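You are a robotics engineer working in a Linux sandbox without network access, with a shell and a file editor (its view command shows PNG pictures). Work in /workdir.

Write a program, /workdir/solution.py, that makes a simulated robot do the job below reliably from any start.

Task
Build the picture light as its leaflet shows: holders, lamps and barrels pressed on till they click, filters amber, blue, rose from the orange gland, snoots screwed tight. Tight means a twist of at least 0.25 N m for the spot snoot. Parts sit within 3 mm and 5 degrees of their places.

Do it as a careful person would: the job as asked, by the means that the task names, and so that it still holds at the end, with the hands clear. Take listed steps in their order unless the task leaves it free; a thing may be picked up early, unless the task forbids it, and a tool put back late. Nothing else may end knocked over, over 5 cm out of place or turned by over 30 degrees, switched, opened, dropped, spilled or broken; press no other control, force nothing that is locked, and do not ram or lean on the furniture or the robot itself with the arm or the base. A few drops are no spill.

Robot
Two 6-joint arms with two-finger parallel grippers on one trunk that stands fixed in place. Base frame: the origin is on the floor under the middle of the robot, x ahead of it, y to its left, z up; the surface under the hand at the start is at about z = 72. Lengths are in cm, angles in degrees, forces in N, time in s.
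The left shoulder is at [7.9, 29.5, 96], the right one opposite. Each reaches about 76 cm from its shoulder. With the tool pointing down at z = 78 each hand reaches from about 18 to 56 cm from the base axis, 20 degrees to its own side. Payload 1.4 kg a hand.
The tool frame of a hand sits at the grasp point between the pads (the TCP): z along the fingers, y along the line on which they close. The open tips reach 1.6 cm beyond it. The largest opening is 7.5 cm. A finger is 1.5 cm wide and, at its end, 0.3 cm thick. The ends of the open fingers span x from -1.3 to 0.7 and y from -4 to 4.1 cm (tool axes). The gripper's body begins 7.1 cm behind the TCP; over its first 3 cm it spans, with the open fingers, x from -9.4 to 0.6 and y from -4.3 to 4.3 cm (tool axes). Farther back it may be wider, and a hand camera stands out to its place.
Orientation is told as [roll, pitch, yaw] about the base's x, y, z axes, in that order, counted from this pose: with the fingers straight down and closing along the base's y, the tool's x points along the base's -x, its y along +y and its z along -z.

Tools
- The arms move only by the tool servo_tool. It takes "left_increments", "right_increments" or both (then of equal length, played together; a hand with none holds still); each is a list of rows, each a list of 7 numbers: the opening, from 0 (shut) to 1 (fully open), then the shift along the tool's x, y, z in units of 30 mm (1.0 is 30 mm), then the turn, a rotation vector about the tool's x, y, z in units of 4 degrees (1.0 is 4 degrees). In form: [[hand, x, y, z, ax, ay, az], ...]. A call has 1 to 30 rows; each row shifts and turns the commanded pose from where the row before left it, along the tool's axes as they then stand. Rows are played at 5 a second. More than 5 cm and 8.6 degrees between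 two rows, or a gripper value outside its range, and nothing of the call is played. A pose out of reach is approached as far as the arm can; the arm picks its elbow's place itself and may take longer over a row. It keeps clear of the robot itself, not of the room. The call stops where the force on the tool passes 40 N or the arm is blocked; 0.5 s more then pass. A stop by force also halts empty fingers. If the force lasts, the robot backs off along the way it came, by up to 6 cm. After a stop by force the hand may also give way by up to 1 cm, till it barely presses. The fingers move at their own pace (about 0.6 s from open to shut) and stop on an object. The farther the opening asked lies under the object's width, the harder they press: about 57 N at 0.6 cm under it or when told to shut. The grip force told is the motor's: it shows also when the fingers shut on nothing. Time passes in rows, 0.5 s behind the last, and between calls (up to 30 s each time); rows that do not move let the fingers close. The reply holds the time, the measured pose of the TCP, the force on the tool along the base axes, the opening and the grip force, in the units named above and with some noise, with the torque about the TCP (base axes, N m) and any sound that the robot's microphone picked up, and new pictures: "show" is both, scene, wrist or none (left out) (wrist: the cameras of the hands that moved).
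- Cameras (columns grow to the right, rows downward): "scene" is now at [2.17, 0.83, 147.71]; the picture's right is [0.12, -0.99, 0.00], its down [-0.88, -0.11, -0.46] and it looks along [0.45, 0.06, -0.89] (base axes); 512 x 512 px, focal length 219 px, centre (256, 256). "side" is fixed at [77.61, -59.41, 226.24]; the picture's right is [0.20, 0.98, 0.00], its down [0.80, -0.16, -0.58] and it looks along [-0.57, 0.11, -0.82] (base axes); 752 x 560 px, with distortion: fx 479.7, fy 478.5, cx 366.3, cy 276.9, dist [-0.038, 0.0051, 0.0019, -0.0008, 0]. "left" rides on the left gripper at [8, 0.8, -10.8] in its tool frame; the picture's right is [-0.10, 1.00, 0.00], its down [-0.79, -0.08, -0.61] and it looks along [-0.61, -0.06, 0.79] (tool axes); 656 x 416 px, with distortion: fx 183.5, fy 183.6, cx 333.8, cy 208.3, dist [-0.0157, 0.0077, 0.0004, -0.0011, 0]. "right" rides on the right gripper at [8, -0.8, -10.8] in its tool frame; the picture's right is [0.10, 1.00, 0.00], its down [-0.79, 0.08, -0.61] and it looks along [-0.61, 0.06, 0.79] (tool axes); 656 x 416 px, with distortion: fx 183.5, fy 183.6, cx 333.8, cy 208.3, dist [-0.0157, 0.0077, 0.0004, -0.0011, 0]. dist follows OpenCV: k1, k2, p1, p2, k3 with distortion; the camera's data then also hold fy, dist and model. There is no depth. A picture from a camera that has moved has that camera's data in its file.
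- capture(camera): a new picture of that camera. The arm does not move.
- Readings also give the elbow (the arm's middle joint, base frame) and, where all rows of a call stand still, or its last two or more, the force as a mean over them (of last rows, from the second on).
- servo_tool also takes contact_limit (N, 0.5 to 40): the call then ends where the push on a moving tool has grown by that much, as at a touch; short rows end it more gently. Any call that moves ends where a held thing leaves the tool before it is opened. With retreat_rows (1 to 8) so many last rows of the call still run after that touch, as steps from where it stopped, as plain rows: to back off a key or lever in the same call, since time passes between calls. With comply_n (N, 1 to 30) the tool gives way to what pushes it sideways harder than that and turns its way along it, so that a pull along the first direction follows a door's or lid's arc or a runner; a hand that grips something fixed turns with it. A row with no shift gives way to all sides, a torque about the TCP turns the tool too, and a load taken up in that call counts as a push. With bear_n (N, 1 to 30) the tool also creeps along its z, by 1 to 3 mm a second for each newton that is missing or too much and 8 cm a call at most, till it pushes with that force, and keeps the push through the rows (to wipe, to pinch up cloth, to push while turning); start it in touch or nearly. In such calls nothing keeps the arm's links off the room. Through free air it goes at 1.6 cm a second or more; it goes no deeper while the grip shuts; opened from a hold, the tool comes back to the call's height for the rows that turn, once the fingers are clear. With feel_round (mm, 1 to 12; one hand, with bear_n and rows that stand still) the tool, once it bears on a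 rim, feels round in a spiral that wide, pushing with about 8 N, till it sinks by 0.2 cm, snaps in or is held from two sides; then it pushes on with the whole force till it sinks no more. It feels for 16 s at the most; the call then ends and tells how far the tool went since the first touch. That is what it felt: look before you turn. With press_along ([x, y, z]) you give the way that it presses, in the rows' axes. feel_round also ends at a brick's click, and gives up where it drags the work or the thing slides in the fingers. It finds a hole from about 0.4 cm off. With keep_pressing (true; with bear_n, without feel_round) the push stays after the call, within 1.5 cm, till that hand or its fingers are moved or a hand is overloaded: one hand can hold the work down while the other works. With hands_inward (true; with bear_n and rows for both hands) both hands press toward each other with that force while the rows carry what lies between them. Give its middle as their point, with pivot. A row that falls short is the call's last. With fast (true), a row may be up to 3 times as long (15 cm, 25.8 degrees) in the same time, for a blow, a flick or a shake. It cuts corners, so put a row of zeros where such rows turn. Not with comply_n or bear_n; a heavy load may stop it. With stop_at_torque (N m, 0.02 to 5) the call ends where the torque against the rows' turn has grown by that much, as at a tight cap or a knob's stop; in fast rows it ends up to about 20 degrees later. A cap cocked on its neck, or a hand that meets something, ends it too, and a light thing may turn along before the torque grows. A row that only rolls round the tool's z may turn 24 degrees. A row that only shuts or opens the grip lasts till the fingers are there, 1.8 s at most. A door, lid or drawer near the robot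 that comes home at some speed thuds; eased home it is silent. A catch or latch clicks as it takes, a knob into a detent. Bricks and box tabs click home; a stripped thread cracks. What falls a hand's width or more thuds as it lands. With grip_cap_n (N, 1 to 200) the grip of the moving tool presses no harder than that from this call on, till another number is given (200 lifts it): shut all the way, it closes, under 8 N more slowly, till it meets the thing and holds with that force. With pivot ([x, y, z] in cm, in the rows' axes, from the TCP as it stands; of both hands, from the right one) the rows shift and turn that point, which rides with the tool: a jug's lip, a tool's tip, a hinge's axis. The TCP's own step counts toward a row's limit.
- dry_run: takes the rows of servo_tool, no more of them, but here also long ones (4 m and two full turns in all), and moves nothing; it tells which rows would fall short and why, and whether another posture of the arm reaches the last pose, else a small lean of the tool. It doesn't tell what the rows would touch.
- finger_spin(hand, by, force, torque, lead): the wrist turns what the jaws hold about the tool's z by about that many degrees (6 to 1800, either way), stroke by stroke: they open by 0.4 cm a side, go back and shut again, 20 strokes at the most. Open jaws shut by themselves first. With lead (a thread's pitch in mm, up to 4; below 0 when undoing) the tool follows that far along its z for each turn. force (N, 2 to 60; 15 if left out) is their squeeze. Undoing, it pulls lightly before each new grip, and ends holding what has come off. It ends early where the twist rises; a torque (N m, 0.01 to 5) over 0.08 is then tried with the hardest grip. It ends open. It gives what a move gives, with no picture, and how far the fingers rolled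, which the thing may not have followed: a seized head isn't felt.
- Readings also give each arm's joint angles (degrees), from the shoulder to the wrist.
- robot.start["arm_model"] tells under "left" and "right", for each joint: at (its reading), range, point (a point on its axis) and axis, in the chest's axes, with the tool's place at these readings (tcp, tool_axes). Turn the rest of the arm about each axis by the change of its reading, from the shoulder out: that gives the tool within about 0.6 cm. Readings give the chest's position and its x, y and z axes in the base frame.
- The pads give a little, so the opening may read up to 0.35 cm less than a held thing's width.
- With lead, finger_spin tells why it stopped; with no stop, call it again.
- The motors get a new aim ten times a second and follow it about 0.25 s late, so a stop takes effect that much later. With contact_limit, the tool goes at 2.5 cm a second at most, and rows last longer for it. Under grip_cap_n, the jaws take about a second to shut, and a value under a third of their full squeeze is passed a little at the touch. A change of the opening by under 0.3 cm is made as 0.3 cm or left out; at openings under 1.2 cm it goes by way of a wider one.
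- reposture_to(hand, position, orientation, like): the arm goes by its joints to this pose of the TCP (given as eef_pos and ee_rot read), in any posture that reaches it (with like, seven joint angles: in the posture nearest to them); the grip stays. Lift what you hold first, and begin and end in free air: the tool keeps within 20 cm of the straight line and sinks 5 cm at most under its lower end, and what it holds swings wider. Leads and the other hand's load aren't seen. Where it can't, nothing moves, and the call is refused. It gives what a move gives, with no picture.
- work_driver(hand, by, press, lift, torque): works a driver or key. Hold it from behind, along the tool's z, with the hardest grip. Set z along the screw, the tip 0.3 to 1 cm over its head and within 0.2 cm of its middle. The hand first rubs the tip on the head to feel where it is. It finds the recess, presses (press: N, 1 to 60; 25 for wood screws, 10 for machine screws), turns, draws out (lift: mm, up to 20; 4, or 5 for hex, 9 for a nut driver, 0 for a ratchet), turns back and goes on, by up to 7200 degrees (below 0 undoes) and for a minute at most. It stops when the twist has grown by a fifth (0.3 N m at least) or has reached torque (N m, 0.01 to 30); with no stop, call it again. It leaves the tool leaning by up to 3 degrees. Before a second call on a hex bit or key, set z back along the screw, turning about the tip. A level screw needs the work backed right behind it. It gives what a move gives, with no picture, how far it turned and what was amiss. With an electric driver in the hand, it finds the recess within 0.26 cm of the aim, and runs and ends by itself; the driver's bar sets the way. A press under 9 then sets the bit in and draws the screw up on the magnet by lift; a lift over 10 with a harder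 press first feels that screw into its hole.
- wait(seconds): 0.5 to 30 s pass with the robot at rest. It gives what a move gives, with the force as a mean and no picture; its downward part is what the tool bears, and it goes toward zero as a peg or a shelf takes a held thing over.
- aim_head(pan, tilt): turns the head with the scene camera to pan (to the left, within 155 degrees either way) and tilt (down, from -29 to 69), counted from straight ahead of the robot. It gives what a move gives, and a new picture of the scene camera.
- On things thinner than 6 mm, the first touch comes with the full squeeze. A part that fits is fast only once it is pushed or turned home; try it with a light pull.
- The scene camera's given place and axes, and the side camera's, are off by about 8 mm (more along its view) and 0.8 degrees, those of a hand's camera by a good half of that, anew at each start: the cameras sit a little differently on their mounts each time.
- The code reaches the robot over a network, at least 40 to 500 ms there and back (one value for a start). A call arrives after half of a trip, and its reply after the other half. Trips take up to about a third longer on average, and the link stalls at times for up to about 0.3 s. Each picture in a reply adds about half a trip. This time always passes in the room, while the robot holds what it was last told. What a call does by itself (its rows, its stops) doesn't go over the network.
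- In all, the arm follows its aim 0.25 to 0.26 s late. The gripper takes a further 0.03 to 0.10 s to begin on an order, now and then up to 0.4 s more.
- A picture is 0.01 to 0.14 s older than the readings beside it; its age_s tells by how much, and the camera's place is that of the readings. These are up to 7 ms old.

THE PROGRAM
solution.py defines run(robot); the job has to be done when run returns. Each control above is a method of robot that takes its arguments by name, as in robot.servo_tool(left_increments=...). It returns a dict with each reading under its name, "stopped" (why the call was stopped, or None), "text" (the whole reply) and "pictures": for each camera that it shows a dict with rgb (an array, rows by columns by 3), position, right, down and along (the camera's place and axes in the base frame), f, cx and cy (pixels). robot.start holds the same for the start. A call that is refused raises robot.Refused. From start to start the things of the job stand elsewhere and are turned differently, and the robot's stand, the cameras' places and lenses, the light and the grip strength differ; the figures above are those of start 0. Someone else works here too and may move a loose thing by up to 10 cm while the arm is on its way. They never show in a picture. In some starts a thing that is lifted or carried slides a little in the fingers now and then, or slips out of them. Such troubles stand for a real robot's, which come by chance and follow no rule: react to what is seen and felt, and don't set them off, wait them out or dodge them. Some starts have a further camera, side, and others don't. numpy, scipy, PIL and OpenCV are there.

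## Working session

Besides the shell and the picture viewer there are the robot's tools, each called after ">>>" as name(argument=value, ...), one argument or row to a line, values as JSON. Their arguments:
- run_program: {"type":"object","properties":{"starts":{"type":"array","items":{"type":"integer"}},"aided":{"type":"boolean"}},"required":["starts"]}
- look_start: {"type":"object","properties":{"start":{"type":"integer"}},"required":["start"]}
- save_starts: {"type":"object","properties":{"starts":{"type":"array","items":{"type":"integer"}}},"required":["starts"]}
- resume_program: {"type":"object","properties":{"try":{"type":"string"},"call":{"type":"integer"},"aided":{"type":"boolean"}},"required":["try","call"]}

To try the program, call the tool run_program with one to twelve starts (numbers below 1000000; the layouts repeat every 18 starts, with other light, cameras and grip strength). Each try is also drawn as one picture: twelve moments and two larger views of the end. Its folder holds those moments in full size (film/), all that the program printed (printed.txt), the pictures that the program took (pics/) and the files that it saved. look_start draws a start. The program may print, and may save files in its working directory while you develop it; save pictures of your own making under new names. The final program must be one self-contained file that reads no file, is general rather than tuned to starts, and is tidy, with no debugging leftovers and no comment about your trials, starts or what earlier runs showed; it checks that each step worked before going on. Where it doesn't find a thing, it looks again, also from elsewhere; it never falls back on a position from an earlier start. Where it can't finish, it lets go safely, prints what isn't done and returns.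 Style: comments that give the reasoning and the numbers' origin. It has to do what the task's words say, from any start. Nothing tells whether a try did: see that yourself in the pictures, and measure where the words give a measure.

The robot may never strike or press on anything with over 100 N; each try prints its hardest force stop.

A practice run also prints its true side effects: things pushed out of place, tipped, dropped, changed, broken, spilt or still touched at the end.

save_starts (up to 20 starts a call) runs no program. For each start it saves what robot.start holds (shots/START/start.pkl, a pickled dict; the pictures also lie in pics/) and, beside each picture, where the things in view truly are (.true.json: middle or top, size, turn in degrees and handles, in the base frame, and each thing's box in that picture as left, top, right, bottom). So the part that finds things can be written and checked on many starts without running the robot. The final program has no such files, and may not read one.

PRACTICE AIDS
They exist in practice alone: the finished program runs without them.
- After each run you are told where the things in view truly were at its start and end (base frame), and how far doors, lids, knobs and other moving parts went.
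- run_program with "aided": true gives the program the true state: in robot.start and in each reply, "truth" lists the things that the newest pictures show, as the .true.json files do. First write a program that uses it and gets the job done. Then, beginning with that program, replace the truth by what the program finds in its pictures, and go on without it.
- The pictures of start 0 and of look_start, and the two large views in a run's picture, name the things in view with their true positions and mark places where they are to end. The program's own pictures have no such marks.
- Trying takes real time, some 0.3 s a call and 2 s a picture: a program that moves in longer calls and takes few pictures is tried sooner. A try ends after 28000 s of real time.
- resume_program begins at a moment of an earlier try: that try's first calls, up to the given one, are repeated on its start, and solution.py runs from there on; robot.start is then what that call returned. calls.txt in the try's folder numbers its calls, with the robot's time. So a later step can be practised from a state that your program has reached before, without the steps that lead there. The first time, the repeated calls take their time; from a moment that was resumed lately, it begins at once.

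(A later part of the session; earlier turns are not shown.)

```bash
cd /workdir/dev/src; cat 75_mount.py
```

```text
# ---------------------------------------------------------------------------
# Mounting a part
# ---------------------------------------------------------------------------

LAMP_TOP = 2.6  # cm over the barrel's entry
OVER_FILTER = 1.05  # cm over its seat: a snoot stands on its filter at 1.5, on its barrel's rim at 0.75


class Search:
    """Where a socket may truly be, from where it seems to be, judged by how deep each try sank."""

    CELL = 0.04

    def __init__(self, moving, fixed, entry, sightline, free):
        steps = np.arange(-110, 111) * self.CELL
        ground = entry[:3, 3] + np.stack(np.meshgrid(steps, steps, [0], indexing="ij"), -1).reshape(-1, 3)

        def heights(things, side):
            eye = entry[:3, 3] + 2000 * side * Z
            rays = unit(ground - eye)
            return np.clip(2000 * side + cast(eye, rays, things)[0] * rays[:, 2], -9, 9).reshape(len(steps), -1)

        # Chamfers and the play of the stack forgive about one cell on each side.
        top, under = cv2.erode(heights(fixed, 1), np.ones((3, 3))), heights(moving, -1)
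        under[:30] = under[-30:] = under[:, :30] = under[:, -30:] = 9
        rows, columns = np.nonzero(under < 1.2)
        self.sinks = np.array([[np.min(under[rows, columns] - top[rows + i, columns + j], initial=free)
                                for j in range(-30, 31)] for i in range(-30, 31)])
        self.sunk = self.sinks.max()  # less than `free` where the fingers meet the rim before
        self.offsets = np.stack(np.meshgrid(*[steps[95:-95]] * 3, indexing="ij"), -1)
        # A picture tells least of the distance along its line of sight.
        along = self.offsets @ sightline
        across = np.linalg.norm(self.offsets - along[..., None] * sightline, axis=-1)
        self.belief = (1 + (along / 0.4)**2 + (across / 0.17)**2)**-4.0

    def best(self):
        """The offset at which the part is likeliest to go in."""
        chances = fftconvolve(self.belief.sum(2), cv2.GaussianBlur(1.0 * (self.sinks > self.sunk - 0.05), (0, 0), 1.5), "same")
        height = np.average(self.offsets[..., 2], weights=self.belief)
        return np.r_[self.offsets[np.unravel_index(chances.argmax(), chances.shape)][0, :2], height]

    def learn(self, reached):
        """Take in where the part came to rest; gives the chance that this is in the socket."""
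        beside = reached - self.offsets
        rows, columns = np.moveaxis(np.clip(np.round(beside[..., :2] / self.CELL).astype(int) + 30, 0, 60), -1, 0)
        surprise = np.minimum(-beside[..., 2], self.sunk) - self.sinks[rows, columns]
        self.belief *= 0.03 + cv2.GaussianBlur(np.exp(-0.5 * (surprise / 0.07)**2), (0, 0), 1.2)
        self.inside = cv2.dilate(1.0 * (self.sinks[rows, columns] > self.sunk - 0.05), np.ones((3, 3))) * (surprise > -0.1)
        return np.average(self.inside, weights=self.belief)

    def refute(self):
        """Take in that the last try was not in the socket after all."""
        self.belief *= 1 - 0.85 * self.inside


class Mounting:
    """Brings the part that an arm holds into its socket and fixes it there.

    The fits leave about half a millimetre, but a joint that starts to slide jumps by half a
    degree, which is 4 mm for the shoulder. So the large joints only bring the part near. The
    wrist, backed off and returned, sets it over the socket; the shoulder alone then lowers it.
    """

    def __init__(self, bench, arm, slot, spin):
        self.bench, self.arm, self.slot, self.spin = bench, arm, slot, spin
        self.kind, self.stack = arm.held.kind, list(bench.stations[slot].values())
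        self.offset, self.clicks = np.zeros(6), arm.clicks

    @property
    def seat(self):
        return seat_of(self.bench, self.kind, self.slot) @ pose(rotation=turn(2, self.spin))

    @property
    def entry(self):
        return nudged(tilted(self.arm, self.kind, shifted(self.seat, KINDS[self.kind].entry * Z)), self.offset)

    @property
    def part(self):
        return self.arm.tool @ self.arm.held.grip

    @property
    def depth(self):
        return self.entry[2, 3] - self.part[2, 3]

    @property
    def height(self):
        return self.part[2, 3] - self.seat[2, 3]

    @property
    def caught(self):
        """Whether the part may be fast, so that lifting it would drag the bar. A snoot's thread takes at once."""
        if self.kind == "snoot":
            return self.height < OVER_FILTER and np.linalg.norm((self.part - self.seat)[:2, 3]) < 0.8
        return self.arm.clicks > self.clicks

    def joints_for(self, frame):
        return backward(self.arm.base, frame @ inverse(self.arm.held.grip))

    def sight(self):
        """Measure the part, the hand and the socket in one picture."""
        bench, held, view = self.bench, self.arm.held, self.arm.view()
        stand_up(bench)
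        if not see_held(bench, view):
            raise Trouble(f"the {held.kind} does not show in the fingers")
        share = fit_to_bar(bench, view)
        note("bar", round(share, 2))
        if share < 0.35:
            bench.bar_lost = True
            raise Trouble("the bar is not where it was")
        held.frame = view.tool @ held.grip
        self.arm.trust(view)
        if self.stack:
            # A holder has some degrees of play in its slot, and all on it sways with it.
            q = fit_things([view], self.stack, [*bench.scene(), held], (0.12, 0.12, 0.04, 1.5, 1.5, 1.5),
                       (6, 4, 3, 2, 1.5), self.stack[0].frame @ pose(0.6 * Z))
            note("stack", round(q, 2), to_vector(self.stack[0].frame[:3, :3] @ seat_of(bench, "holder", self.slot)[:3, :3].T), self.stack[0].frame[:3, 3] - seat_of(bench, "holder", self.slot)[:3, 3])
        self.sightline = unit(held.middle - view.eye)

    def lowering(self):
        """The joints' turns that bring the part to its entry, by shoulder and wrist.

        Also gives where it would land by the shoulder alone (x, y, z and turn, from the entry),
        and the slopes of these four by the joints.
        """
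        part, entry = self.part, self.entry
        slopes = jacobian(self.arm.base, self.arm.joints, part[:3, 3])[[0, 1, 2, 5]]
        wanted = np.r_[entry[:3, 3] - part[:3, 3], to_vector(entry[:3, :3] @ part[:3, :3].T)[2] * (self.kind in KEYED)]
        free = [1, 3, 4, 5] if self.kind in KEYED else [1, 3, 4]
        turns = np.zeros(6)
        turns[free] = np.linalg.solve(slopes[:len(free), free], wanted[:len(free)])
        return turns, slopes[:, 1] * wanted[2] / slopes[2, 1] - wanted, slopes

    def set_wrist(self, tolerance=0.07):
        arm = self.arm
        for _ in range(4):
            turns, landing, slopes = self.lowering()
            if np.hypot(*landing[:2]) < tolerance and abs(landing[3]) < 0.8:
                return
            sideways = np.linalg.norm(slopes[:2] - np.outer(slopes[:2, 1], slopes[2] / slopes[2, 1]), axis=0)
            needed = np.r_[0, 0, 0, (np.abs(turns) * sideways > 0.6 * tolerance)[3:5], abs(landing[3]) > 0.7]
            way = needed * np.where(slopes[2] > 0, -1, 1)  # backing off then lifts the part
            goal = arm.state.joints + needed * turns
            arm.send([goal - 1.6 * way, goal - 1.6 * way, goal + way * arm.lags], 2)
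            arm.lags += 0.3 * needed * (np.clip(way * arm.state.lag, 0.4, 1.1) - arm.lags)

    def swing(self, height):
        """Bring the part to this height over its entry by the shoulder alone."""
        change = np.eye(6)[1] * (self.depth + height) / self.lowering()[2][2, 1]
        change += FRICTION * np.sign(change)
        self.arm.send([self.arm.state.joints + share * change for share in (0.5, 0.7, 0.85, 1)], 2)

    def hover(self, height):
        """Come down to this height over the entry, on the arc that the shoulder will follow."""
        joints = self.joints_for(self.entry)
        joints[1] += height / jacobian(self.arm.base, joints, self.entry[:3, 3])[2, 1]
        tool = forward(self.arm.base, joints)
        self.arm.follow(self.arm.line_to(shifted(tool, 0.9 * Z), tool), 0.8, rest=2)

    def pass_lamp(self):
        """Bring the barrel's lower end down round its lamp, which leaves it 4 mm on each side."""
        for attempt in range(6):
            self.offset[:3] = turn(2, 140 * attempt) @ [0.25 * (attempt > 1), 0, LAMP_TOP]
            self.hover(0.9)
            self.set_wrist(tolerance=0.1)
            self.swing(-0.9)
            note("lamp passed?", self.part[:3, 3] - self.entry[:3, 3])
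            if self.depth > 0.45:
                self.offset[:3] = 0
                return
            self.swing(1.2)
            self.sight()
        raise Trouble("the barrel does not pass over its lamp")

    def approach(self):
        """Bring the part over its socket; gives the search for that, and a height that is clear of it."""
        arm = self.arm
        # A lamp stands in the way of its barrel, which must first be set right over it.
        proud = [part for part in self.stack if (self.kind, part.kind) == ("barrel", "lamp")]
        go_above(self.bench, arm, self.entry @ inverse(arm.held.grip), 4 + LAMP_TOP * bool(proud), HARDEST if self.kind in CLICKING else 8)
        self.sight()
        if proud:
            self.pass_lamp()
        hand = Thing("hand", self.entry @ inverse(arm.held.grip), hand_solids(arm.state.width)[:2])
        search = Search([arm.held.at(self.entry), hand], [self.bench.bar, *(part for part in self.stack if part not in proud)],
                        self.entry, self.sightline, 0.3 if self.kind in CLICKING else 0.42)
        note("hover", round(0.55 - search.sinks[22:-22, 22:-22].min(), 2), "sunk", search.sunk, "in-area mm2", 0.16 * np.sum(search.sinks >= search.sunk - 0.05), search.best())
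        return search, 0.55 - search.sinks[22:-22, 22:-22].min()

    def rise(self, height):
        """Swing up clear of the socket; a sticking shoulder may need telling twice."""
        for _ in range(2):
            if self.depth > -0.3:
                self.swing(height + 0.2)

    def enter(self, fix=True):
        """Try the part on its socket till it is in, each time where that is now likeliest."""
        fix = fix and self.kind in CLICKING
        search, height = self.approach()
        self.hover(height)
        self.set_wrist(tolerance=0.12)
        for attempt in range(16):
            if attempt % 3 == 0:
                self.sight()
            self.offset = np.r_[search.best(), 0, 0, (self.kind in KEYED) * min(attempt / 2, 5) * np.sin(2.4 * attempt)]
            self.set_wrist()
            self.swing(-0.45 - search.sunk)
            if self.caught:
                return
            reached = self.part[:3, 3] - self.entry[:3, 3] + self.offset[:3]
            chance = search.learn(reached)
            note("peck", attempt, "aim", 10 * self.offset[:3], "reached", 10 * reached, "chance", round(chance, 2), truth_near(self.arm.reply, self.seat[:3, 3], 1.5, self.kind))
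            # A light press does no harm and often slips the part in, so it is tried on a small chance.
            if chance < (0.1 if fix else 0.6):
                self.rise(height)
                continue
            self.straighten()
            if self.press(attempt) if fix else self.height < KINDS[self.kind].entry - 0.25:
                return
            search.refute()
            self.hover(height)
        raise Trouble(f"the {self.kind} does not find its socket")

    def slip_on(self):
        """Hook the snoot's far edge over its barrel, tip it upright and wiggle it down onto the thread."""
        arm, height = self.arm, self.approach()[1]
        outwards = unit((self.seat - arm.base)[:3, 3] * [1, 1, 0])
        for attempt in range(6):
            self.offset[:3] = 0.05 * outwards + 0.08 * attempt * turn(2, 140 * attempt + 40) @ outwards
            self.hover(height)
            self.sight()
            self.set_wrist(tolerance=0.1)
            self.swing(-0.6)
            note("snoot down", self.part[:3, 3] - self.seat[:3, 3], tz(self))
            arm.wiggle(self.part[:3, 3], 3, inwards=1.5)
            self.straighten()
            for sideways in (3.5, 4.5, 5.5):
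                note("snoot", tz(self))
                if self.height > 0.45:  # on its thread, it is 0.25 over its seat
                    arm.wiggle(self.part[:3, 3], sideways)
            note("snoot end", tz(self))
            if self.height < OVER_FILTER:
                return
        raise Trouble("the snoot does not find its barrel")

    def mount(self):
        try:
            if self.kind == "snoot":
                self.slip_on()
            else:
                self.enter()
        except Trouble:
            if not self.caught:
                raise

    def straighten(self):
        """Tip the part upright about its lower end, which a light push keeps in the socket."""
        for _ in range(2):
            part = self.part
            tilt = np.degrees(np.cross(part[:3, 2], Z))
            if np.linalg.norm(tilt) > 1:
                path = [self.joints_for(nudged(part, np.r_[0, 0, 0, share * tilt])) for share in np.linspace(0.2, 1, 5)]
                self.arm.follow(path, 1.0, push=6)
                note("straight", np.degrees(np.cross(self.part[:3, 2], Z)), self.part[:3, 3] - self.seat[:3, 3], self.arm.state.force)

    def press(self, attempt):
        """Push straight down, harder and harder, till the part clicks."""
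        arm = self.arm
        anchor, per_newton = arm.state.joints, arm.lead(arm.joints, self.part[:3, 3], -Z)
        force = 6
        for goal in (14, 22, 28, 33, 38, 44):
            try:
                arm.send(anchor + np.outer(np.linspace(force, goal, 4 if force else 9)[1:], per_newton), 2)
                force = goal
            except Trouble:
                force = 0  # the robot took the wrist's lag for a block, and has eased off
            note("press", goal, self.part[:3, 3] - self.seat[:3, 3], arm.state.force, arm.clicks > self.clicks)
            # At 14 N, what is in its socket has sunk half way to its seat. A part on the rim is spared
            # the hard push, though less and less, since its height may be misjudged.
            on_rim = goal == 14 and self.height > 0.6 * KINDS[self.kind].entry + 0.08 + 0.02 * attempt
            if self.caught or on_rim or abs(arm.state.width - arm.held.hold.width) > 0.5:
                break
        if force:
            arm.send(anchor + np.outer(np.linspace(force, 2, 5)[1:], per_newton), 2)
        note("unloaded", self.part[:3, 3] - self.seat[:3, 3], arm.state.force)
        return self.caught
```

```bash
cd /workdir/dev/src; cat 90_main.py
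```

```text
# ---------------------------------------------------------------------------
# The job
# ---------------------------------------------------------------------------

EASY = 4  # up to this cost, no better way is looked for


def back_off(bench):
    """After trouble: learn whether the hands still hold their parts, and raise them."""
    for arm in bench.arms:
        arm.failed, arm.task = arm.failed + [arm.task] * (arm.task is not None), None
        if arm.held and abs(arm.state.width - arm.held.hold.width) > 0.5:
            bench.last_place, arm.held = arm.tool[:3, 3], None
        if not arm.held and arm.state.grip > 5:
            with suppress(Trouble):
                arm.grip(arm.state.width + 2)
        if arm_room(arm, arm.joints, arm.state.width, bench.scene(), enough=6) < 5:
            with suppress(Trouble):
                arm.follow(arm.line_to(shifted(arm.tool, APPROACH * Z)), 1.0, contact_limit=25)


class Stage:
    """One step of the leaflet: a part of this kind goes on at each of the slots."""

    def __init__(self, bench, kind, slots):
        self.bench, self.kind, self.all_slots = bench, kind, slots
        self.plan, self.spare, self.troubles, self.last_trouble = None, {}, 0, "too many steps"

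    @property
    def slots(self):
        return [slot for slot in self.all_slots if self.kind not in self.bench.stations[slot]]

    @property
    def unfinished(self):
        stations = self.bench.stations
        return [slot for slot in self.all_slots if slot in self.slots or not stations[slot][self.kind].fast]

    def fetch(self, plan):
        """Take up the part of this plan."""
        cost, arm, hold, grip = plan.first_grasp()
        if cost > EASY:
            plan.allow_stops()
            cost, arm, hold, grip = plan.first_grasp()
        note("FETCH", self.kind, plan.part.middle, "tilt", int(angle_between(plan.part.frame[:3, 2], Z)), "slot", plan.slot, arm.side, "cost", round(cost, 1), "lean", lean_of(grip).round(), "width", hold.width)
        if cost == np.inf:
            self.bench.lose(plan.part)
            raise Trouble(f"no hand can get at the {self.kind}")
        self.plan = plan
        # A part that is found at its place again and again is there, though it shows badly.
        take(self.bench, arm, plan.part, hold, grip, least_likeness(plan.part) - 0.03 * min(self.troubles, 4))

    def choose(self):
        """Share out the parts among the slots, and begin with the easiest."""
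        parts = [part for part in self.bench.loose if part.kind == self.kind]
        plans = [{slot: Plan(self.bench, part, slot) for slot in self.slots} for part in parts]
        costs = [{slot: min(plan.first_grasp()[0], 12) for slot, plan in own.items()} for own in plans]
        totals = {slots: sum(own[slot] for own, slot in zip(costs, slots)) for slots in permutations(self.slots, len(parts))}
        best = min(totals, key=totals.get)
        k = min(range(len(parts)), key=lambda k: costs[k][best[k]])
        self.spare = {slot: min(total for slots, total in totals.items() if slots[k] == slot) - costs[k][slot]
                      for slot in self.slots}
        return plans[k][best[k]]

    def best_seat(self, arm, keyed):
        """The cost, slot and turn with which the held part is best mounted, minding the other parts."""
        seats = [(*(values[0] for values in seat_costs(self.bench, arm, self.kind, slot, arm.held.grip[None], keyed)), slot)
                 for slot in self.slots]
        return min(seats, key=lambda seat: seat[0] + self.spare[seat[2]])

    def set_aside(self, arm, limit=np.inf):
        """Put the held part down, unless that costs more than the limit."""
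        cost, frame = self.plan.best_stop(arm)
        note("stop?", round(cost, 1), round(limit, 1), frame[:3, 3], int(angle_between(frame[:3, 2], Z)))
        if cost <= limit:
            put_down(self.bench, arm, frame if cost < np.inf else any_stop(self.bench, arm))
        return cost <= limit

    def stand_by(self, arm):
        """Stand a lamp with its pins in a holder's slot, to be taken from a side that suits its plug."""
        lamp, (_, spin, slot) = arm.held, self.best_seat(arm, False)
        mounting = Mounting(self.bench, arm, slot, spin)
        mounting.enter(fix=False)
        lamp.frame = shifted(mounting.seat, KINDS["lamp"].entry * Z)
        self.bench.loose.append(lamp)
        let_go(arm)

    def deliver(self, arm):
        """Mount the held part, or put it down where it can be taken better."""
        bench, part = self.bench, arm.held
        cost, spin, slot = self.best_seat(arm, self.kind == "holder")
        # Where mounting fails again and again, the fault may lie in how the part is held.
        cost = cost + 30 * max(part.tries - 1, 0) if part.hold is self.plan.hold else np.inf
        if cost > EASY and self.set_aside(arm, cost):
            return
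        part.tries += 1
        if self.kind == "lamp":
            see_plug(bench, arm)
            least, (cost, spin, slot) = cost, self.best_seat(arm, True)
            if cost > least + STANDING_BY:
                self.stand_by(arm)
                return
        note("MOUNT", self.kind, slot, "cost", round(cost, 1), "spin", spin)
        Mounting(bench, arm, slot, spin).mount()
        part.frame, part.fast, part.turned = seat_of(bench, self.kind, slot), self.kind in CLICKING, 0
        bench.stations[slot][self.kind] = part
        let_go(arm)

    def inspect(self, slot, highest, aside, tilt):
        """See that a part lies on its barrel within these bounds; if not, it is to be mounted anew."""
        bench, station = self.bench, self.bench.stations[slot]
        views = views_of(bench, station[self.kind].middle, 17, lean=25)
        mounted = station.pop(self.kind)
        fit_things(views, list(station.values()), bench.scene(), (0.12, 0.12, 0.04, 1.5, 1.5, 1.5), (4, 3, 2, 1.5),
                   station["holder"].frame @ pose(0.6 * Z))
        score, part = on_socket(bench, views, self.kind, slot)
        off = inverse(station["barrel"].frame @ pose(KINDS[self.kind].seat * Z)) @ part.frame
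        note("INSPECT", self.kind, round(score, 2), off[:3, 3], angle_between(off[:3, 2], Z).round(1), len(views), truth_near(views[-1].arm.reply, part.middle, 1.5, self.kind))
        if score > 0.42 and off[2, 3] < highest and np.hypot(*off[:2, 3]) < aside and angle_between(off[:3, 2], Z) < tilt:
            station[self.kind] = mounted
            return
        bench.loose += [part] * int(score > FOUND)
        bench.last_place = part.middle
        raise Trouble(f"the {self.kind} does not lie as it should on its barrel")

    def finish(self, slot):
        """Make sure of a filter, or screw a snoot tight."""
        part = self.bench.stations[slot][self.kind]
        if self.kind == "snoot":
            # From the rim it drops in as it is turned. If it has not after four turns, its thread is not in.
            self.inspect(slot, OVER_FILTER if part.turned < 1400 else 0.45, 0.6, 12)
            Screwing(self.bench, slot).tighten()
        else:
            # With one side on the rim, a filter is 0.3 cm too high and tilted by 8 degrees.
            self.inspect(slot, 0.22, 0.33, 4.5)
            part.fast = True

    def step(self):
        bench = self.bench
        holding = [arm for arm in bench.arms if arm.held]
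        placed = [slot for slot in self.unfinished if slot not in self.slots]
        if bench.bar_lost:
            find_bar_again(bench)
        elif holding:
            self.deliver(holding[0])
        elif placed:
            self.finish(placed[0])
        elif self.kind in bench.missing and (bench.last_place is not None or bench.missing.count(self.kind) == len(self.slots)):
            find_again(bench, self.kind, self.slots, self.troubles)
            bench.last_place = None
            if bench.missing.count(self.kind) == len(self.slots):
                raise Trouble(f"no {self.kind} was found")
        else:
            self.fetch(self.choose())

    def carry_out(self):
        for _ in range(20 * len(self.all_slots)):
            if not self.unfinished or self.troubles > 5 + 3 * len(self.all_slots):
                break
            try:
                self.step()
            except Trouble as trouble:
                note("TROUBLE", trouble)
                self.troubles, self.last_trouble = self.troubles + 1, trouble
                back_off(self.bench)
            after_step(self)
        return not self.unfinished


def clear_behind(bench):
    """Bring forward the parts that the growing light would put out of reach."""
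    def ease(part):
        hold = KINDS[part.kind].hold
        return handling(bench, part, part.frame[None], grips_of(part.kind, hold), hold).min()

    for part in [part for part in bench.loose if part.kind != "holder"]:
        now = ease(part)
        for slot, station in enumerate(bench.stations):
            for kind in list(KINDS)[:list(KINDS).index(part.kind) + 1]:
                station[kind] = Thing(kind, seat_of(bench, kind, slot))
        later = ease(part)
        bench.stations = [{}, {}, {}]
        if later > max(now + 2, EASY):
            stage = Stage(bench, part.kind, [])
            try:
                stage.fetch(Plan(bench, part, None))
            except Trouble:
                back_off(bench)
            empty_hands(stage)


def empty_hands(stage):
    """Put down what a hand holds: at a good place if that works, else wherever it comes to rest."""
    for arm in stage.bench.arms:
        for _ in range(3):
            try:
                if arm.held:
                    stage.set_aside(arm)
            except Trouble:
                back_off(stage.bench)


def prepare(bench):
    """Find everything; returns the leaflet's steps."""
    TAG[0] = "cal"
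    views = calibrate(bench)
    TAG[0] = "survey"
    survey(bench, views)
    TAG[0] = "close"; pickle.dump(bench.calibration.numbers, open("cal.pkl", "wb"))
    order = find_gland(bench, views)
    find_neighbours(bench, views)
    find_parts(bench, views)
    if bench.missing:
        find_parts(bench, fitted(bench, overview(bench, 40)) + views)
    TAG[0] = None; compare(bench); checkpoint("found", order)
    return order


def stages_for(bench, order):
    return [Stage(bench, kind, [order[FILTERS.index(kind)]] if kind in FILTERS else order) for kind in KINDS]


def build(bench):
    """Follow the leaflet, step by step. Returns what is left undone."""
    try:
        order = prepare(bench)
    except Trouble as trouble:
        return f"nothing is mounted, since {trouble}"
    clear_behind(bench)
    stages = stages_for(bench, order)
    for stage in stages:
        if not stage.carry_out():
            empty_hands(stage)
            left = ", ".join(f"{len(own.unfinished)} x {own.kind}" for own in stages if own.unfinished)
            return f"still to mount: {left} ({stage.last_trouble})"
    return None


def run(robot):
    bench = Bench(robot)
    undone = build(bench)
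    for arm in bench.arms:
        with suppress(Trouble):
            bench.clear_away(arm)
    print(f"Not done: {undone}." if undone else "The picture light is built.")
```

```bash
cd /workdir/dev/src; cat 60_plan.py
```

```text
# ---------------------------------------------------------------------------
# Planning: which hand takes a part how, and whether it must be put down on the way
# ---------------------------------------------------------------------------

# A way to hold a part: the fingers close across the z axis of `frame`, from one of the
# azimuths round it. The frame's origin lies `depth` down the pads, which read `width`.
Hold = namedtuple("Hold", "frame depth width azimuths", defaults=[np.arange(0, 360, 10)])
# hold: the one with which the part is mounted
# socket, seat: the part that takes it, and its own underside's height in that part's frame
# entry: how far above its seat its end meets the socket's rim
# tilt:  degrees that its top leans away from the arm as it enters. With one edge low it
#        finds the rim from twice as far off; a peg and a ring need opposite edges low.
# leans: the hand's least and greatest lean at the seat, from the part's axis. Between them
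#        the camera sees the socket past the part.
Kind = namedtuple("Kind", "hold socket seat entry tilt leans")
FILTER = Kind(Hold(pose(1.3 * Z), 1.15, 4.6), "barrel", 4.35, 0.6, 0, (0, 35))
KINDS = {"holder": Kind(Hold(pose(4.5 * Z), 0.6, 4.9), "bar", 1.45, 1.15, -4, (0, 50)),
         "lamp": Kind(Hold(pose(3.25 * Z), 0.4, 3.38), "holder", 5.05, 0.5, -3, (-20, 45)),
         "barrel": Kind(Hold(pose(3.6 * Z), 0.4, 4.88), "holder", 5.0, 0.95, 5, (10, 50)),
         "amber": FILTER, "blue": FILTER, "rose": FILTER,
         "snoot": Kind(Hold(pose(1.4 * Z), 0.6, 5.58), "barrel", 4.2, 0.75, 6.5, (10, 45))}
# To draw a holder out of a corner: across its foot either way, or from end to end.
# To get a lamp off its face: with the fingertips, further down its reflector.
SPARE_HOLDS = {"holder": [Hold(pose(1.85 * Z), 0.8, 5.1, (90, 270)), Hold(pose(1.85 * Z), 0.8, 2.4, (0, 180)),
                          Hold(pose(2.975 * Z, turn(0, 90)), 0.4, 5.85, (0, 180))],
               "lamp": [Hold(pose(2.7 * Z), 1.35, 3.25)]}
KEYED = ("holder", "lamp")  # their plugs are oblong, and go in either way round
CLICKING = ("holder", "lamp", "barrel")
FILTERS = ("amber", "blue", "rose")  # in their order from the gland
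# The ways in which a part rests: tilt of its axis, turn about that axis, and the risk
# (as a cost) that it falls over or rolls when it is put down so.
RESTS = {"holder": [(0, 0, 3), (68, 90, 0), (92, 0, 0.5), (180, 0, np.inf)],
         "lamp": [(0, 0, np.inf), (68, 90, 1), (180, 0, np.inf)],
         "barrel": [(0, 0, 0), (90, 0, 3), (180, 0, 1)], "snoot": [(0, 0, 0), (90, 0, 4), (180, 0, 1)],
         **{colour: [(0, 0, 0), (90, 0, 6), (180, 0, 1)] for colour in FILTERS}}
TOPPLING = {"lamp": [(112, 90, 6)]}  # set down so, a lamp falls onto its side
HARDEST = 37  # N: the hardest steady push, since the robot stops at 40
APPROACH = 6.0  # cm that the hand comes straight down
# The cost of one more grasp, and of standing a lamp on a holder for it, against that of a cramped grasp.
PUTTING_DOWN, STANDING_BY = 2.5, 10


def resting(kind, tilt, roll):
    """The part's pose when it rests on the plane z = 0 with its middle over the origin."""
    part = Thing(kind, pose(rotation=turn(1, tilt) @ turn(2, roll)))
    return shifted(part.frame, -np.r_[part.middle[:2], apply(part.frame, part.corners)[:, 2].min()])


def grip_at(hold, lean, azimuth):
    """The part's pose in the tool frame (or a stack of them) when it is held so."""
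    axes = turn(2, azimuth) @ turn(1, -lean) @ FINGERS_DOWN
    return inverse(hold.frame @ pose(-axes @ [-0.3, 0, hold.depth], axes))  # the pads' middle is at x = -0.3


def grips_of(kind, hold):
    azimuth, lean = (grid.ravel() for grid in np.meshgrid(hold.azimuths, np.arange(-175, 180, 10)))
    grips = grip_at(hold, lean, azimuth)
    # No wider piece of the part, such as a holder's foot, may come between the fingers.
    hand = Thing("hand", pose(), hand_solids(hold.width + 0.3))
    return grips[clearance(apply(grips, outline(SHAPES[kind], 1.2) if kind == "holder" else Thing(kind, pose()).corners), [hand]) > 0]


def lean_of(grips):
    """The hand's lean from the part's axis, positive where it lowers the camera."""
    return np.degrees(np.arctan2(-grips[..., 0, 2], -grips[..., 2, 2]))


def cramp(bench, arm, tools, opening, but, push=0.0):
    """How risky it is to work at these tool poses, coming from above (inf: impossible)."""
    costs = np.full(len(tools), np.inf)
    live = np.flatnonzero(tools[:, 2, 2] < -0.45)  # leaning further, the hand's body meets the board
    poses = np.stack([shifted(tools[live], up * Z) for up in (0, 1.5, APPROACH + 1)], 1)
    joints = backward(arm.base, poses)
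    # To push, the soft joints are aimed some centimetres lower, and that aim must be allowed too.
    aims = np.concatenate([joints, joints[:, :1] + arm.lead(joints[:, :1], poses[:, :1, :3, 3], -(push + 2) * Z)], 1)
    reach, trunk = (joint_room(aims) + [0, 0, 0, 3]).min(1), trunk_room(arm, aims).min(1)
    kept = (reach > 0) & (trunk > 0.5)
    live, poses, joints, reach, trunk = (values[kept] for values in (live, poses, joints, reach, trunk))
    if not len(live):
        return costs
    floors = [bench.table, bench.board]
    others = [*bench.scene(*but, *floors), *bench.around]
    fingers = apply(poses, finger_points(opening))
    # The fingers come to within 2 mm of where they are sent; the body's model is rougher.
    room = np.minimum(clearance(fingers, others).min(1),
                      clearance(apply(poses, BODY_POINTS), floors + others).min(1) - 0.3)
    floor = clearance(fingers[:, 0], floors)
    tilt = angle_between(poses[:, 0, :3, 2], -Z)
    cost = (4 * np.exp(-room / 0.5) + 0.7 * np.exp(-floor / 0.3) + 2 * np.exp(-reach / 5) + 4 * np.exp(-trunk)
            + (tilt / 60)**2 + (joints[:, 0, 4] / 60)**2 + (joints[:, 0, 5] / 200)**2)
    for step in (inverse(failed) @ poses[:, 0] for failed in arm.failed):
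        cost += 4 * np.exp(-np.sum(step[:, :3, 3]**2, 1) / 9 - (3 - np.trace(step[:, :3, :3], axis1=1, axis2=2)) / 0.2)
    costs[live] = np.where((room > 0.15) & (floor > 0), cost, np.inf)
    return costs


def pick_opening(hold):
    return min(hold.width + 2.2, FULL_OPENING)


def seat_of(bench, kind, slot):
    """Where the part belongs: upright in its socket as that now stands."""
    socket = bench.bar.frame @ pose([(slot - 1) * PITCH, 0, 0]) if kind == "holder" else \
        bench.stations[slot][KINDS[kind].socket].frame
    place = socket[:3, 3] + socket[:3, 2] * KINDS[kind].seat
    return pose(place, turn(2, heading(socket[:3, 0])))


def tilted(arm, kind, frame):
    """The frame with the tilt that this kind of part has as it enters."""
    across = unit(np.cross(Z, frame[:3, 3] - arm.base[:3, 3]))
    return nudged(frame, np.r_[0, 0, 0, KINDS[kind].tilt * across])


def seat_costs(bench, arm, kind, slot, grips, keyed=True):
    """For each grip, the cost of mounting the part with it, and the part's turn that gives it."""
    least, most = KINDS[kind].leans
    lean = lean_of(grips)
    excess = np.abs(lean - np.clip(lean, least, most))
    usable = np.flatnonzero(excess < 9)
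    keyed = keyed and kind in KEYED
    turns = np.arange(0, 360, 180 if keyed else 10)
    seats = seat_of(bench, kind, slot) @ pose(rotation=turn(2, turns))
    entries = np.array([tilted(arm, kind, shifted(seat, [0, 0, KINDS[kind].entry])) for seat in seats])
    own, costs = bench.stations[slot].values(), np.full((len(grips), len(turns)), np.inf)
    # A round part's grips differ only in their lean, so one of each is worked out.
    _, first, same = np.unique((np.arange(len(grips)) if keyed else lean)[usable].round(1),
                               return_index=True, return_inverse=True)
    if len(usable):
        tools = [(frames @ inverse(grips[usable[first]])[:, None]).reshape(-1, 4, 4) for frames in (seats, entries)]
        worst = np.maximum(*(cramp(bench, arm, poses, KINDS[kind].hold.width + 1.4, own, push)
                             for poses, push in zip(tools, (HARDEST * (kind in CLICKING), 8))))
        costs[usable] = worst.reshape(len(first), -1)[same]
    # The lower the camera, the less it tells of how far off the socket is.
    costs += ((np.maximum(lean - 25, 0) / 14)**2 + (excess / 4)**2)[:, None]
    return costs.min(1), turns[costs.argmin(1)]


def free_spots(bench, but, count=10):
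    """Places on the bare board with the most room round them, some way apart."""
    local = np.stack(np.meshgrid(np.arange(-36, 29, 1.5), np.arange(-11, 11.1, 1.5), [0.5]), -1).reshape(-1, 3)
    spots = apply(bench.board.frame, local)
    racks = Thing("racks", bench.board.frame, bench.board.solids[1:])
    room = clearance(spots[:, None], [racks, *bench.scene(*but, bench.table, bench.board)], enough=7)
    room -= 0.01 * np.hypot(spots[:, 0] - 36, spots[:, 1] / 2)  # rather where both hands work at ease
    along, behind, _ = apply(inverse(bench.bar.frame), spots).T
    room[(np.abs(along) < 21) & (behind > 0)] = 0  # the light will grow in front of these
    chosen = []
    while len(chosen) < count and (room.max() > 3.4 or not chosen):
        chosen.append(spots[room.argmax()] - 0.5 * Z)
        room[np.linalg.norm(spots - chosen[-1], axis=1) < 5] = 0
    return chosen


def handling(bench, part, frames, grips, hold, slant=0.4):
    """The cost of taking or leaving the part at these poses: by pose, arm and grip."""
    tools = frames[:, None] @ inverse(grips)
    # Unless the fingers close about level, the upper one comes down on the part.
    slants = np.abs(tools[..., 2, 1])
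    level = slants < slant
    costs = np.full((len(frames), 2, len(grips)), np.inf)
    for k, arm in enumerate(bench.arms):
        costs[:, k][level] = cramp(bench, arm, tools[level], pick_opening(hold), [part]) + (slants[level] / 0.25)**2
    return costs


class Plan:
    """The cost still to come of holding a part with each arm and grip, on its way to a slot.

    With no slot, the part is only to get to an open place.
    """

    def __init__(self, bench, part, slot):
        self.bench, self.part, self.slot, self.hold = bench, part, slot, KINDS[part.kind].hold
        self.grips = grips_of(part.kind, self.hold)
        self.costs = np.full((2, len(self.grips)), np.inf) if slot is None else \
            np.array([seat_costs(bench, arm, part.kind, slot, self.grips)[0] for arm in bench.arms])
        leans = lean_of(self.grips).round()
        self.alike = leans == np.unique(leans)[:, None]
        if part.kind == "lamp" and part.middle[2] < BOARD_TOP + 5:
            # On the floor, the turn of its plug is not known; an unlucky one means standing it on a holder.
            self.pool(lambda costs: np.minimum(costs, costs.min(1, keepdims=True) + STANDING_BY).mean(1))
        self.stops, self.onward = np.zeros((0, 4, 4)), np.zeros(0)
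        # What is round rests at any turn about its axis, and so does a lamp on its side.
        self.spins = pose(rotation=turn(2, np.arange(0, 360, 180 if part.kind == "holder" else 10)))

    def pool(self, summary):
        """Give the grips that differ only by a turn of the part one cost."""
        for same in self.alike:
            self.costs[:, same] = summary(self.costs[:, same])[:, None]

    def allow_stops(self):
        """Add the ways by which the part is put down and taken anew, up to three times."""
        kind, spots, frames, risks = self.part.kind, free_spots(self.bench, [self.part]), [], []
        for tilt, roll, risk in RESTS[kind] + TOPPLING.get(kind, []):
            headings = [0] if kind not in KEYED and tilt in (0, 180) else np.arange(0, 360 if tilt else 180, 22.5)
            rests = pose(rotation=turn(2, np.array(headings))) @ resting(kind, tilt, roll)
            if risk < np.inf:
                frames += [shifted(rests, spot) for spot in spots]
                risks += [risk] * (len(rests) * len(spots))
        self.stops = np.concatenate(frames)
        moves = np.concatenate([handling(self.bench, self.part, some, self.grips, self.hold, 0.05) for some in frames])
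        for _ in range(3):
            later = moves + (0 if self.slot is None else self.costs)
            self.onward = later.min((1, 2)) + risks + PUTTING_DOWN
            self.costs = np.minimum(self.costs, (moves + self.onward[:, None, None]).min(0))
            if kind != "holder":
                self.pool(lambda costs: costs.min(1))

    def leaving(self, grip, hold):
        """The cost of leaving the part with this grip: by stop, arm and turn of the part."""
        return handling(self.bench, self.part, self.stops, grip @ self.spins, hold)

    def first_grasp(self):
        """The whole cost, and the arm, hold and grip with which to take the part where it lies."""
        options = []
        kind = self.part.kind
        spares = SPARE_HOLDS.get(kind, []) if len(self.stops) and (kind == "holder" or self.part.frame[2, 2] < -0.9) else []
        for hold in [self.hold, *spares]:
            grips = self.grips if hold is self.hold else grips_of(kind, hold)
            picks = handling(self.bench, self.part, self.part.frame[None], grips, hold)[0]
            costs = picks + self.costs if hold is self.hold else np.full(picks.shape, np.inf)
            if spares:
                # These grips have not been weighed for the stops yet. A lamp's differ only in their lean.
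                groups = np.arange(len(grips)) if kind == "holder" else lean_of(grips).round()
                usable = np.argsort(picks.min(0))[:np.isfinite(picks.min(0)).sum()]
                for group in list(dict.fromkeys(groups[usable]))[:30]:
                    same = groups == group
                    onward = self.leaving(grips[same][0], hold) + self.onward[:, None, None]
                    costs[:, same] = np.minimum(costs[:, same], picks[:, same] + onward.min((0, 2))[:, None] + 1)
            side, k = np.unravel_index(costs.argmin(), costs.shape)
            options.append((costs.min(), self.bench.arms[side], hold, grips[k]))
        return min(options, key=lambda option: option[0])

    def best_stop(self, arm):
        """The cost and the pose of the best place for the arm to put the part down, as it now holds it."""
        if not len(self.stops):
            self.allow_stops()
        totals = self.leaving(self.part.grip, self.part.hold)[:, self.bench.arms.index(arm)] + np.minimum(self.onward, 99)[:, None]
        stop, k = np.unravel_index(totals.argmin(), totals.shape)
        return totals.min(), self.stops[stop] @ inverse(self.spins[k])


def any_stop(bench, arm):
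    """A pose in which the held part just touches the bare board, whether it will stay so or topple."""
    part, tools = arm.held, []
    points = np.concatenate([apply(part.grip, part.corners), finger_points(FULL_OPENING) + 0.2 * Z])
    for spot in free_spots(bench, []):
        for lean, yaw in product((0, 20, 40), range(-120, 121, 30)):
            tool = leaning(arm, spot, lean, yaw)
            tools.append(shifted(tool, (spot[2] - apply(tool, points)[:, 2].min() + 0.05) * Z))
    return tools[cramp(bench, arm, np.array(tools), pick_opening(part.hold), []).argmin()] @ part.grip
```

```bash
cd /workdir; grep -n "INSPECT" runs/043_start*/out.txt | cut -c10-220
```

```text
start72/out.txt:342:[601 1306s] INSPECT amber 0.83 [-0.02  0.02  0.02] 1.0 3 filter[34.5, 16.1, 84.8] y-45 t1 barrel[34.6, 16.0, 82.2] y138 t1
start72/out.txt:377:[661 1430s] INSPECT blue 0.85 [0.07 0.02 0.01] 1.9 3 filter[34.9, 4.8, 84.7] y154 t1 barrel[34.9, 4.9, 82.1] y-75 t1
start72/out.txt:451:[836 1806s] INSPECT rose 0.51 [-0.09 -0.09 -0.05] 4.3 3 filter[35.0, -6.1, 84.7] y-72 t1 barrel[35.1, -6.1, 82.1] y-163 t1
start72/out.txt:475:[871 1884s] INSPECT snoot 0.71 [0.02 0.01 0.26] 1.2 3 barrel[34.8, 4.9, 82.2] y-76 t1  snoot[34.7, 4.9, 85.9] y19 t1
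start72/out.txt:515:[963 2151s] INSPECT snoot 0.74 [0.04 0.05 0.23] 1.0 3 barrel[34.5, 16.0, 82.2] y138 t1  snoot[34.4, 16.0, 85.9] y49 t1
start72/out.txt:570:[1089 2494s] INSPECT snoot 0.76 [-0.05  0.06  0.23] 2.3 3  snoot[35.0, -6.1, 85.9] y145 t1 barrel[35.0, -6.1, 82.1] y-163 t1
start73/out.txt:306:[556 964s] INSPECT amber 0.79 [-0.03  0.02 -0.  ] 1.1 3 filter[47.2, -2.5, 84.7] y-43 t0 barrel[47.3, -2.5, 82.1] y24 t0
start73/out.txt:331:[609 1048s] INSPECT blue 0.83 [-0.09  0.03  0.03] 2.4 3 filter[46.3, 8.6, 84.7] y106 t1 barrel[46.3, 8.5, 82.1] y164 t1
start73/out.txt:353:[655 1115s] INSPECT rose 0.5 [0.03 0.34 0.17] 4.2 3 filter[45.4, 19.4, 85.1] y178 t13 barrel[45.2, 19.5, 82.1] y177 t0
start74/out.txt:290:[511 1069s] INSPECT amber 0.79 [-0.02 -0.02  0.04] 1.3 3 filter[49.4, 8.3, 84.7] y-38 t0 barrel[49.5, 8.3, 82.1] y-165 t0
start74/out.txt:313:[556 1147s] INSPECT blue 0.79 [0.02 0.01 0.03] 0.8 3 filter[49.1, -2.7, 84.7] y-14 t0 barrel[49.2, -2.7, 82.1] y-93 t0
start74/out.txt:342:[627 1279s] INSPECT rose 0.37 [ 0.22  0.25 -0.08] 7.0 3 filter[48.7, -13.8, 85.1] y145 t12
start75/out.txt:301:[521 1043s] INSPECT amber 0.76 [-0.08 -0.06  0.06] 1.5 3 filter[50.1, 11.2, 84.7] y57 t0 barrel[50.1, 11.1, 82.1] y17 t0
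start75/out.txt:322:[555 1103s] INSPECT blue 0.82 [ 0.11 -0.01 -0.  ] 2.3 3 filter[49.8, 0.0, 84.7] y-169 t1 barrel[49.9, 0.0, 82.1] y-96 t1
start75/out.txt:348:[607 1191s] INSPECT rose 0.41 [-0.06 -0.02 -0.07] 2.1 3 filter[49.5, -11.1, 85.1] y-164 t17 barrel[49.8, -10.9, 82.1] y63 t0
start76/out.txt:306:[681 1196s] INSPECT amber 0.73 [-0.06 -0.05  0.06] 2.1 3 
start76/out.txt:326:[717 1254s] INSPECT blue 0.83 [-0.11  0.11 -0.07] 2.8 3 barrel[45.1, 5.4, 82.1] y83 t0
start76/out.txt:399:[845 1483s] INSPECT rose 0.5 [-0.1  -0.05  0.01] 2.0 3 filter[45.2, -5.6, 84.7] y-7 t1 barrel[45.3, -5.6, 82.1] y62 t1
start76/out.txt:485:[947 1739s] INSPECT snoot 0.78 [-0.23 -0.06  0.33] 5.9 3  snoot[44.7, -5.3, 86.1] y-172 t10 barrel[45.2, -5.6, 82.1] y62 t2
start76/out.txt:541:[1066 2047s] INSPECT snoot 0.78 [-0.16  0.16  0.13] 0.5 3 
start76/out.txt:596:[1191 2349s] INSPECT snoot 0.75 [0.04 0.17 0.07] 0.5 3  snoot[45.0, 5.4, 85.9] y106 t1 barrel[45.1, 5.4, 82.1] y83 t1
start77/out.txt:273:[461 995s] INSPECT amber 0.82 [-0.01 -0.01  0.03] 1.5 3 filter[44.2, 10.5, 84.7] y51 t1 barrel[44.2, 10.5, 82.1] y101 t1
start77/out.txt:298:[517 1106s] INSPECT blue 0.84 [ 0.11 -0.03  0.04] 0.7 3 filter[43.6, -0.7, 84.8] y72 t1 barrel[43.6, -0.6, 82.2] y21 t1
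start77/out.txt:319:[554 1179s] INSPECT rose 0.53 [-0.03 -0.06 -0.05] 2.8 3 filter[43.0, -11.5, 84.7] y-110 t1 barrel[43.0, -11.5, 82.1] y-128 t1
start77/out.txt:342:[587 1253s] INSPECT snoot 0.79 [ 0.01 -0.02  0.26] 2.0 3 barrel[43.5, -0.5, 82.2] y21 t1  snoot[43.5, -0.5, 86.0] y122 t1
start77/out.txt:383:[680 1538s] INSPECT snoot 0.73 [0.04 0.06 0.24] 1.2 3 barrel[44.1, 10.5, 82.1] y101 t0  snoot[44.1, 10.4, 85.9] y170 t0
start77/out.txt:422:[777 1831s] INSPECT snoot 0.75 [ 0.23 -0.44  0.24] 3.2 3  snoot[42.3, -11.5, 86.0] y93 t4 barrel[42.6, -11.5, 82.2] y-128 t4
start79/out.txt:311:[531 938s] INSPECT amber 0.76 [-0.11 -0.04  0.04] 0.7 3 
start79/out.txt:425:[770 1330s] INSPECT blue 0.84 [-0.07  0.02  0.03] 0.3 3 
start79/out.txt:452:[834 1432s] INSPECT rose 0.5 [ 0.12 -0.07 -0.02] 3.3 3 
start79/out.txt:476:[867 1492s] INSPECT snoot 0.77 [-0.04  0.01  0.25] 0.7 3 
start79/out.txt:514:[959 1730s] INSPECT snoot 0.76 [-0.02  0.05  0.19] 0.6 3 
start79/out.txt:555:[1057 1987s] INSPECT snoot 0.7 [0.02 0.09 0.16] 1.6 3 
start83/out.txt:288:[513 1002s] INSPECT amber 0.84 [-0.08 -0.04  0.02] 1.8 3 filter[43.5, 7.8, 84.7] y-146 t1 barrel[43.6, 7.8, 82.1] y23 t1
start83/out.txt:307:[547 1061s] INSPECT blue 0.84 [-0.02 -0.08  0.05] 0.9 3 filter[43.7, -3.2, 84.8] y-180 t2 barrel[43.9, -3.2, 82.2] y20 t2
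start83/out.txt:327:[577 1118s] INSPECT rose 0.48 [-0.03 -0.06 -0.06] 3.2 3 filter[44.2, -14.3, 84.7] y-11 t1 barrel[44.2, -14.2, 82.1] y145 t1
start83/out.txt:350:[608 1177s] INSPECT snoot 0.77 [0.01 0.01 0.24] 0.2 3 barrel[43.5, 7.8, 82.1] y23 t1  snoot[43.5, 7.8, 85.9] y13 t1
start83/out.txt:390:[702 1442s] INSPECT snoot 0.71 [-0.11 -0.23  0.09] 0.5 3 barrel[43.8, -3.1, 82.2] y20 t1  snoot[43.7, -3.1, 86.0] y134 t1
start83/out.txt:443:[843 1771s] INSPECT snoot 0.72 [ 0.03 -0.15  0.03] 1.0 3  snoot[44.0, -14.4, 86.0] y51 t1 barrel[44.1, -14.3, 82.2] y145 t1
```

```bash
cd /workdir; sed -n 332,356p runs/043_start73/out.txt | cut -c1-260; echo; sed -n 324,344p runs/043_start74/out.txt | cut -c1-260; echo; sed -n 323,350p runs/043_start75/out.txt | cut -c1-260; grep -n "ROSE" dev/src/*.py | head -3
```

```text
[609 1048s] CHECKPOINT n11 call 609
[609 1048s] FETCH rose [25.35  5.29 73.94] tilt 0 slot 0 left cost 1.2 lean 5.0 width 4.6
[613 1054s] round [0.73 0.77]
[613 1054s] seen 1 0.4 [-0.15 -0.03  0.02] [-0.   -0.01 -0.  ]
[622 1062s] seen 3 0.64 [ 0.01 -0.04 -0.01] [ 0.    0.03 -0.  ]
[626 1066s] round [0.76 0.77]
[627 1071s] reach [-0.13  0.18 -0.23] step [-0.03  2.12  0.   -1.72  0.    0.03] lag [-0.27  0.72 -0.11 -0.82 -0.13  0.65] lean [ 0.09 -0.14 -0.06]
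[628 1074s] reach [ 0.06 -0.23  0.04] step [-0.02  1.86  0.   -1.51  0.    0.02] lag [ 0.45  1.   -0.   -0.43 -0.6  -0.11] lean [-0.9  -0.71 -0.06]
[629 1076s] width 4.53
[631 1078s] held rose [0.18 0.11 0.27 0.27 0.04 0.11 0.17 0.1  0.1  0.04 0.18 0.11] lean 5.9 moved [0.17 0.16 0.99]
[631 1078s] round [0.73 0.78]
[631 1078s] MOUNT rose 0 cost 0.3 spin 130
[635 1082s] held rose [0.48 0.44 0.37 0.35 0.2  0.4  0.33 0.42 0.3  0.39 0.33 0.12] lean 6.0 moved [0.03 0.04 0.25]
[635 1082s] bar 0.97
[635 1082s] stack 0.86 [ 0.29  0.16 -0.05] [-0.    0.07 -0.  ]
[635 1082s] hover 0.56 sunk 0.42 in-area mm2 7.84 [0. 0. 0.]
[639 1089s] held rose [0.51 0.43 0.55 0.59 0.11 0.45 0.55 0.74] lean 29.3 moved [ 1.1  -0.04  0.02]
[639 1089s] bar 0.98
[639 1089s] stack 0.95 [ 0.19 -0.55  0.27] [0.05 0.03 0.  ]
[643 1096s] peck 0 aim [0. 0. 0.] reached [-0.76  1.16 -3.44] chance 0.77 filter[45.9, 19.4, 85.3] y178 t2 barrel[45.2, 19.5, 82.1] y177 t0
[644 1101s] straight [-0.21 -0.86  0.  ] [-0.14  0.18 -0.02] [ 4.34 -1.48  4.82]
[655 1115s] INSPECT rose 0.5 [0.03 0.34 0.17] 4.2 3 filter[45.4, 19.4, 85.1] y178 t13 barrel[45.2, 19.5, 82.1] y177 t0
[655 1115s] TROUBLE the rose does not lie as it should on its barrel
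[665 1133s] on socket? 0 0.36
[711 1181s] TROUBLE no rose was found

[593 1219s] on socket? 2 0.11
[593 1219s] FETCH rose [41.46  8.22 73.84] tilt 0 slot 2 right cost 2.9 lean 35.0 width 4.6
[599 1231s] round [0.62 0.87]
[599 1231s] seen 1 0.39 [-0.19 -0.05  0.02] [-0.   -0.02 -0.  ]
[600 1236s] reach [-0.01 -0.08  0.13] step [ 0.03  1.72  0.   -1.4  -0.01 -0.04] lag [-0.27  1.77 -0.35 -0.42  0.5  -0.8 ] lean [0.09 0.04 0.08]
[601 1237s] width 4.53
[603 1239s] held rose [1.15 1.08] lean 34.9 moved [-0.13 -0.04  0.09]
[603 1239s] round [0.55 0.86]
[603 1239s] MOUNT rose 2 cost 0.9 spin 130
[607 1244s] held rose [0.58 0.46 0.42 0.42 0.38 0.38 0.36 0.31 0.37 0.42 0.22 0.39] lean 35.0 moved [ 0.11 -0.01  0.16]
[607 1244s] bar 0.96
[607 1244s] stack 0.93 [ 0.36 -0.29 -0.28] [-0.01 -0.39  0.06]
[607 1244s] hover 0.57 sunk 0.42 in-area mm2 9.28 [ 0.  0. -0.]
[610 1250s] held rose [0.52 0.48 0.44 0.62 0.49 0.51 0.48 0.5  0.38 0.6  0.33 0.25] lean 29.0 moved [ 0.2  -0.04  0.51]
[610 1250s] bar 0.95
[610 1250s] stack 0.87 [ 0.67 -0.35 -0.13] [ 0.06 -0.37 -0.01]
[615 1260s] peck 0 aim [ 0.  0. -0.] reached [-2.43 -1.35 -6.16] chance 0.89 filter[48.5, -13.9, 85.3] y145 t1
[616 1262s] straight [ 0.09 -0.42  0.  ] [-0.33  0.03 -0.19] [-4.42 -2.15  6.19]
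[627 1279s] INSPECT rose 0.37 [ 0.22  0.25 -0.08] 7.0 3 filter[48.7, -13.8, 85.1] y145 t12
[627 1279s] TROUBLE the rose does not lie as it should on its barrel
[637 1299s] on socket? 2 0.45

[555 1103s] CHECKPOINT n11 call 555
[555 1103s] FETCH rose [39.68 16.6  73.92] tilt 0 slot 2 right cost 0.9 lean 25.0 width 4.6
[561 1115s] round [0.67 0.99]
[561 1115s] seen 1 0.45 [ 0.09  0.02 -0.  ] [-0.01  0.02  0.  ]
[562 1120s] reach [0.09 0.04 0.06] step [ 0.01  1.49  0.   -1.22 -0.   -0.01] lag [-0.33  1.55  0.01 -0.38  0.13  0.58] lean [ 0.54 -0.62  0.  ]
[563 1121s] width 4.52
[565 1123s] held rose [0.5  0.84] lean 28.7 moved [-0.24  0.01  0.13]
[565 1123s] round [0.65 0.97]
[565 1123s] MOUNT rose 2 cost 0.3 spin 70
[569 1128s] held rose [0.59 0.51 0.45 0.34 0.29 0.36 0.27 0.3  0.4  0.5  0.47 0.3 ] lean 28.8 moved [-0.    0.03 -0.01]
[569 1128s] bar 0.9
[569 1128s] stack 0.93 [ 0.6  -0.2  -0.37] [ 0.02 -0.22  0.05]
[569 1128s] hover 0.58 sunk 0.42 in-area mm2 9.76 [0. 0. 0.]
[575 1138s] held rose [0.5  0.41 0.45 0.5  0.47 0.32 0.47 0.39 0.56 0.31 0.19 0.43] lean 4.8 moved [-0.51 -0.07  0.7 ]
[575 1138s] bar 0.99
[575 1138s] stack 0.84 [ 0.92 -0.29 -0.26] [0.06 0.08 0.01]
[580 1147s] peck 0 aim [0. 0. 0.] reached [ 1.76  4.02 -1.71] chance 0.05 filter[49.1, -11.1, 85.4] y-163 t2 barrel[49.7, -10.9, 82.1] y63 t1
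[585 1155s] peck 1 aim [ 0.8   0.4  -1.17] reached [ 0.69 -0.68 -1.93] chance 0.22 barrel[49.7, -10.9, 82.1] y63 t1
[591 1165s] peck 2 aim [ 1.6   1.2  -1.55] reached [ 0.98  1.39 -1.93] chance 0.19 filter[49.0, -11.4, 85.4] y-164 t2 barrel[49.7, -10.9, 82.1] y63 t1
[593 1167s] held rose [0.52 0.53 0.33 0.69 0.26 0.3  0.67 0.59 0.29 0.35 0.43 0.16] lean 4.9 moved [0.49 0.04 0.92]
[593 1167s] bar 0.98
[593 1167s] stack 0.94 [ 0.96 -0.52 -0.29] [ 0.09  0.09 -0.  ]
[596 1173s] peck 3 aim [ 3.2   1.6  -1.77] reached [ 1.06  0.73 -9.44] chance 0.9 filter[49.0, -11.4, 85.6] y-163 t2 barrel[49.7, -10.9, 82.1] y63 t1
[597 1177s] straight [ 0.32 -0.22  0.  ] [-0.15 -0.1  -1.06] [-8.11 -4.31  3.45]
[598 1179s] TROUBLE a straight way leaves the arm's reach
[607 1191s] INSPECT rose 0.41 [-0.06 -0.02 -0.07] 2.1 3 filter[49.5, -11.1, 85.1] y-164 t17 barrel[49.8, -10.9, 82.1] y63 t0
[607 1191s] TROUBLE the rose does not lie as it should on its barrel
[616 1204s] on socket? 2 0.45
dev/src/20_solids.py:7: AMBER, BLUE, ROSE, DULL, MAT) = range(17)
dev/src/25_shapes.py:32:    "amber": filter_shape(AMBER), "blue": filter_shape(BLUE), "rose": filter_shape(ROSE),
dev/src/30_view.py:13:        ROSE: (230, 100, 160), DULL: (110, 110, 110), MAT: (45, 70, 105)}.items():
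```

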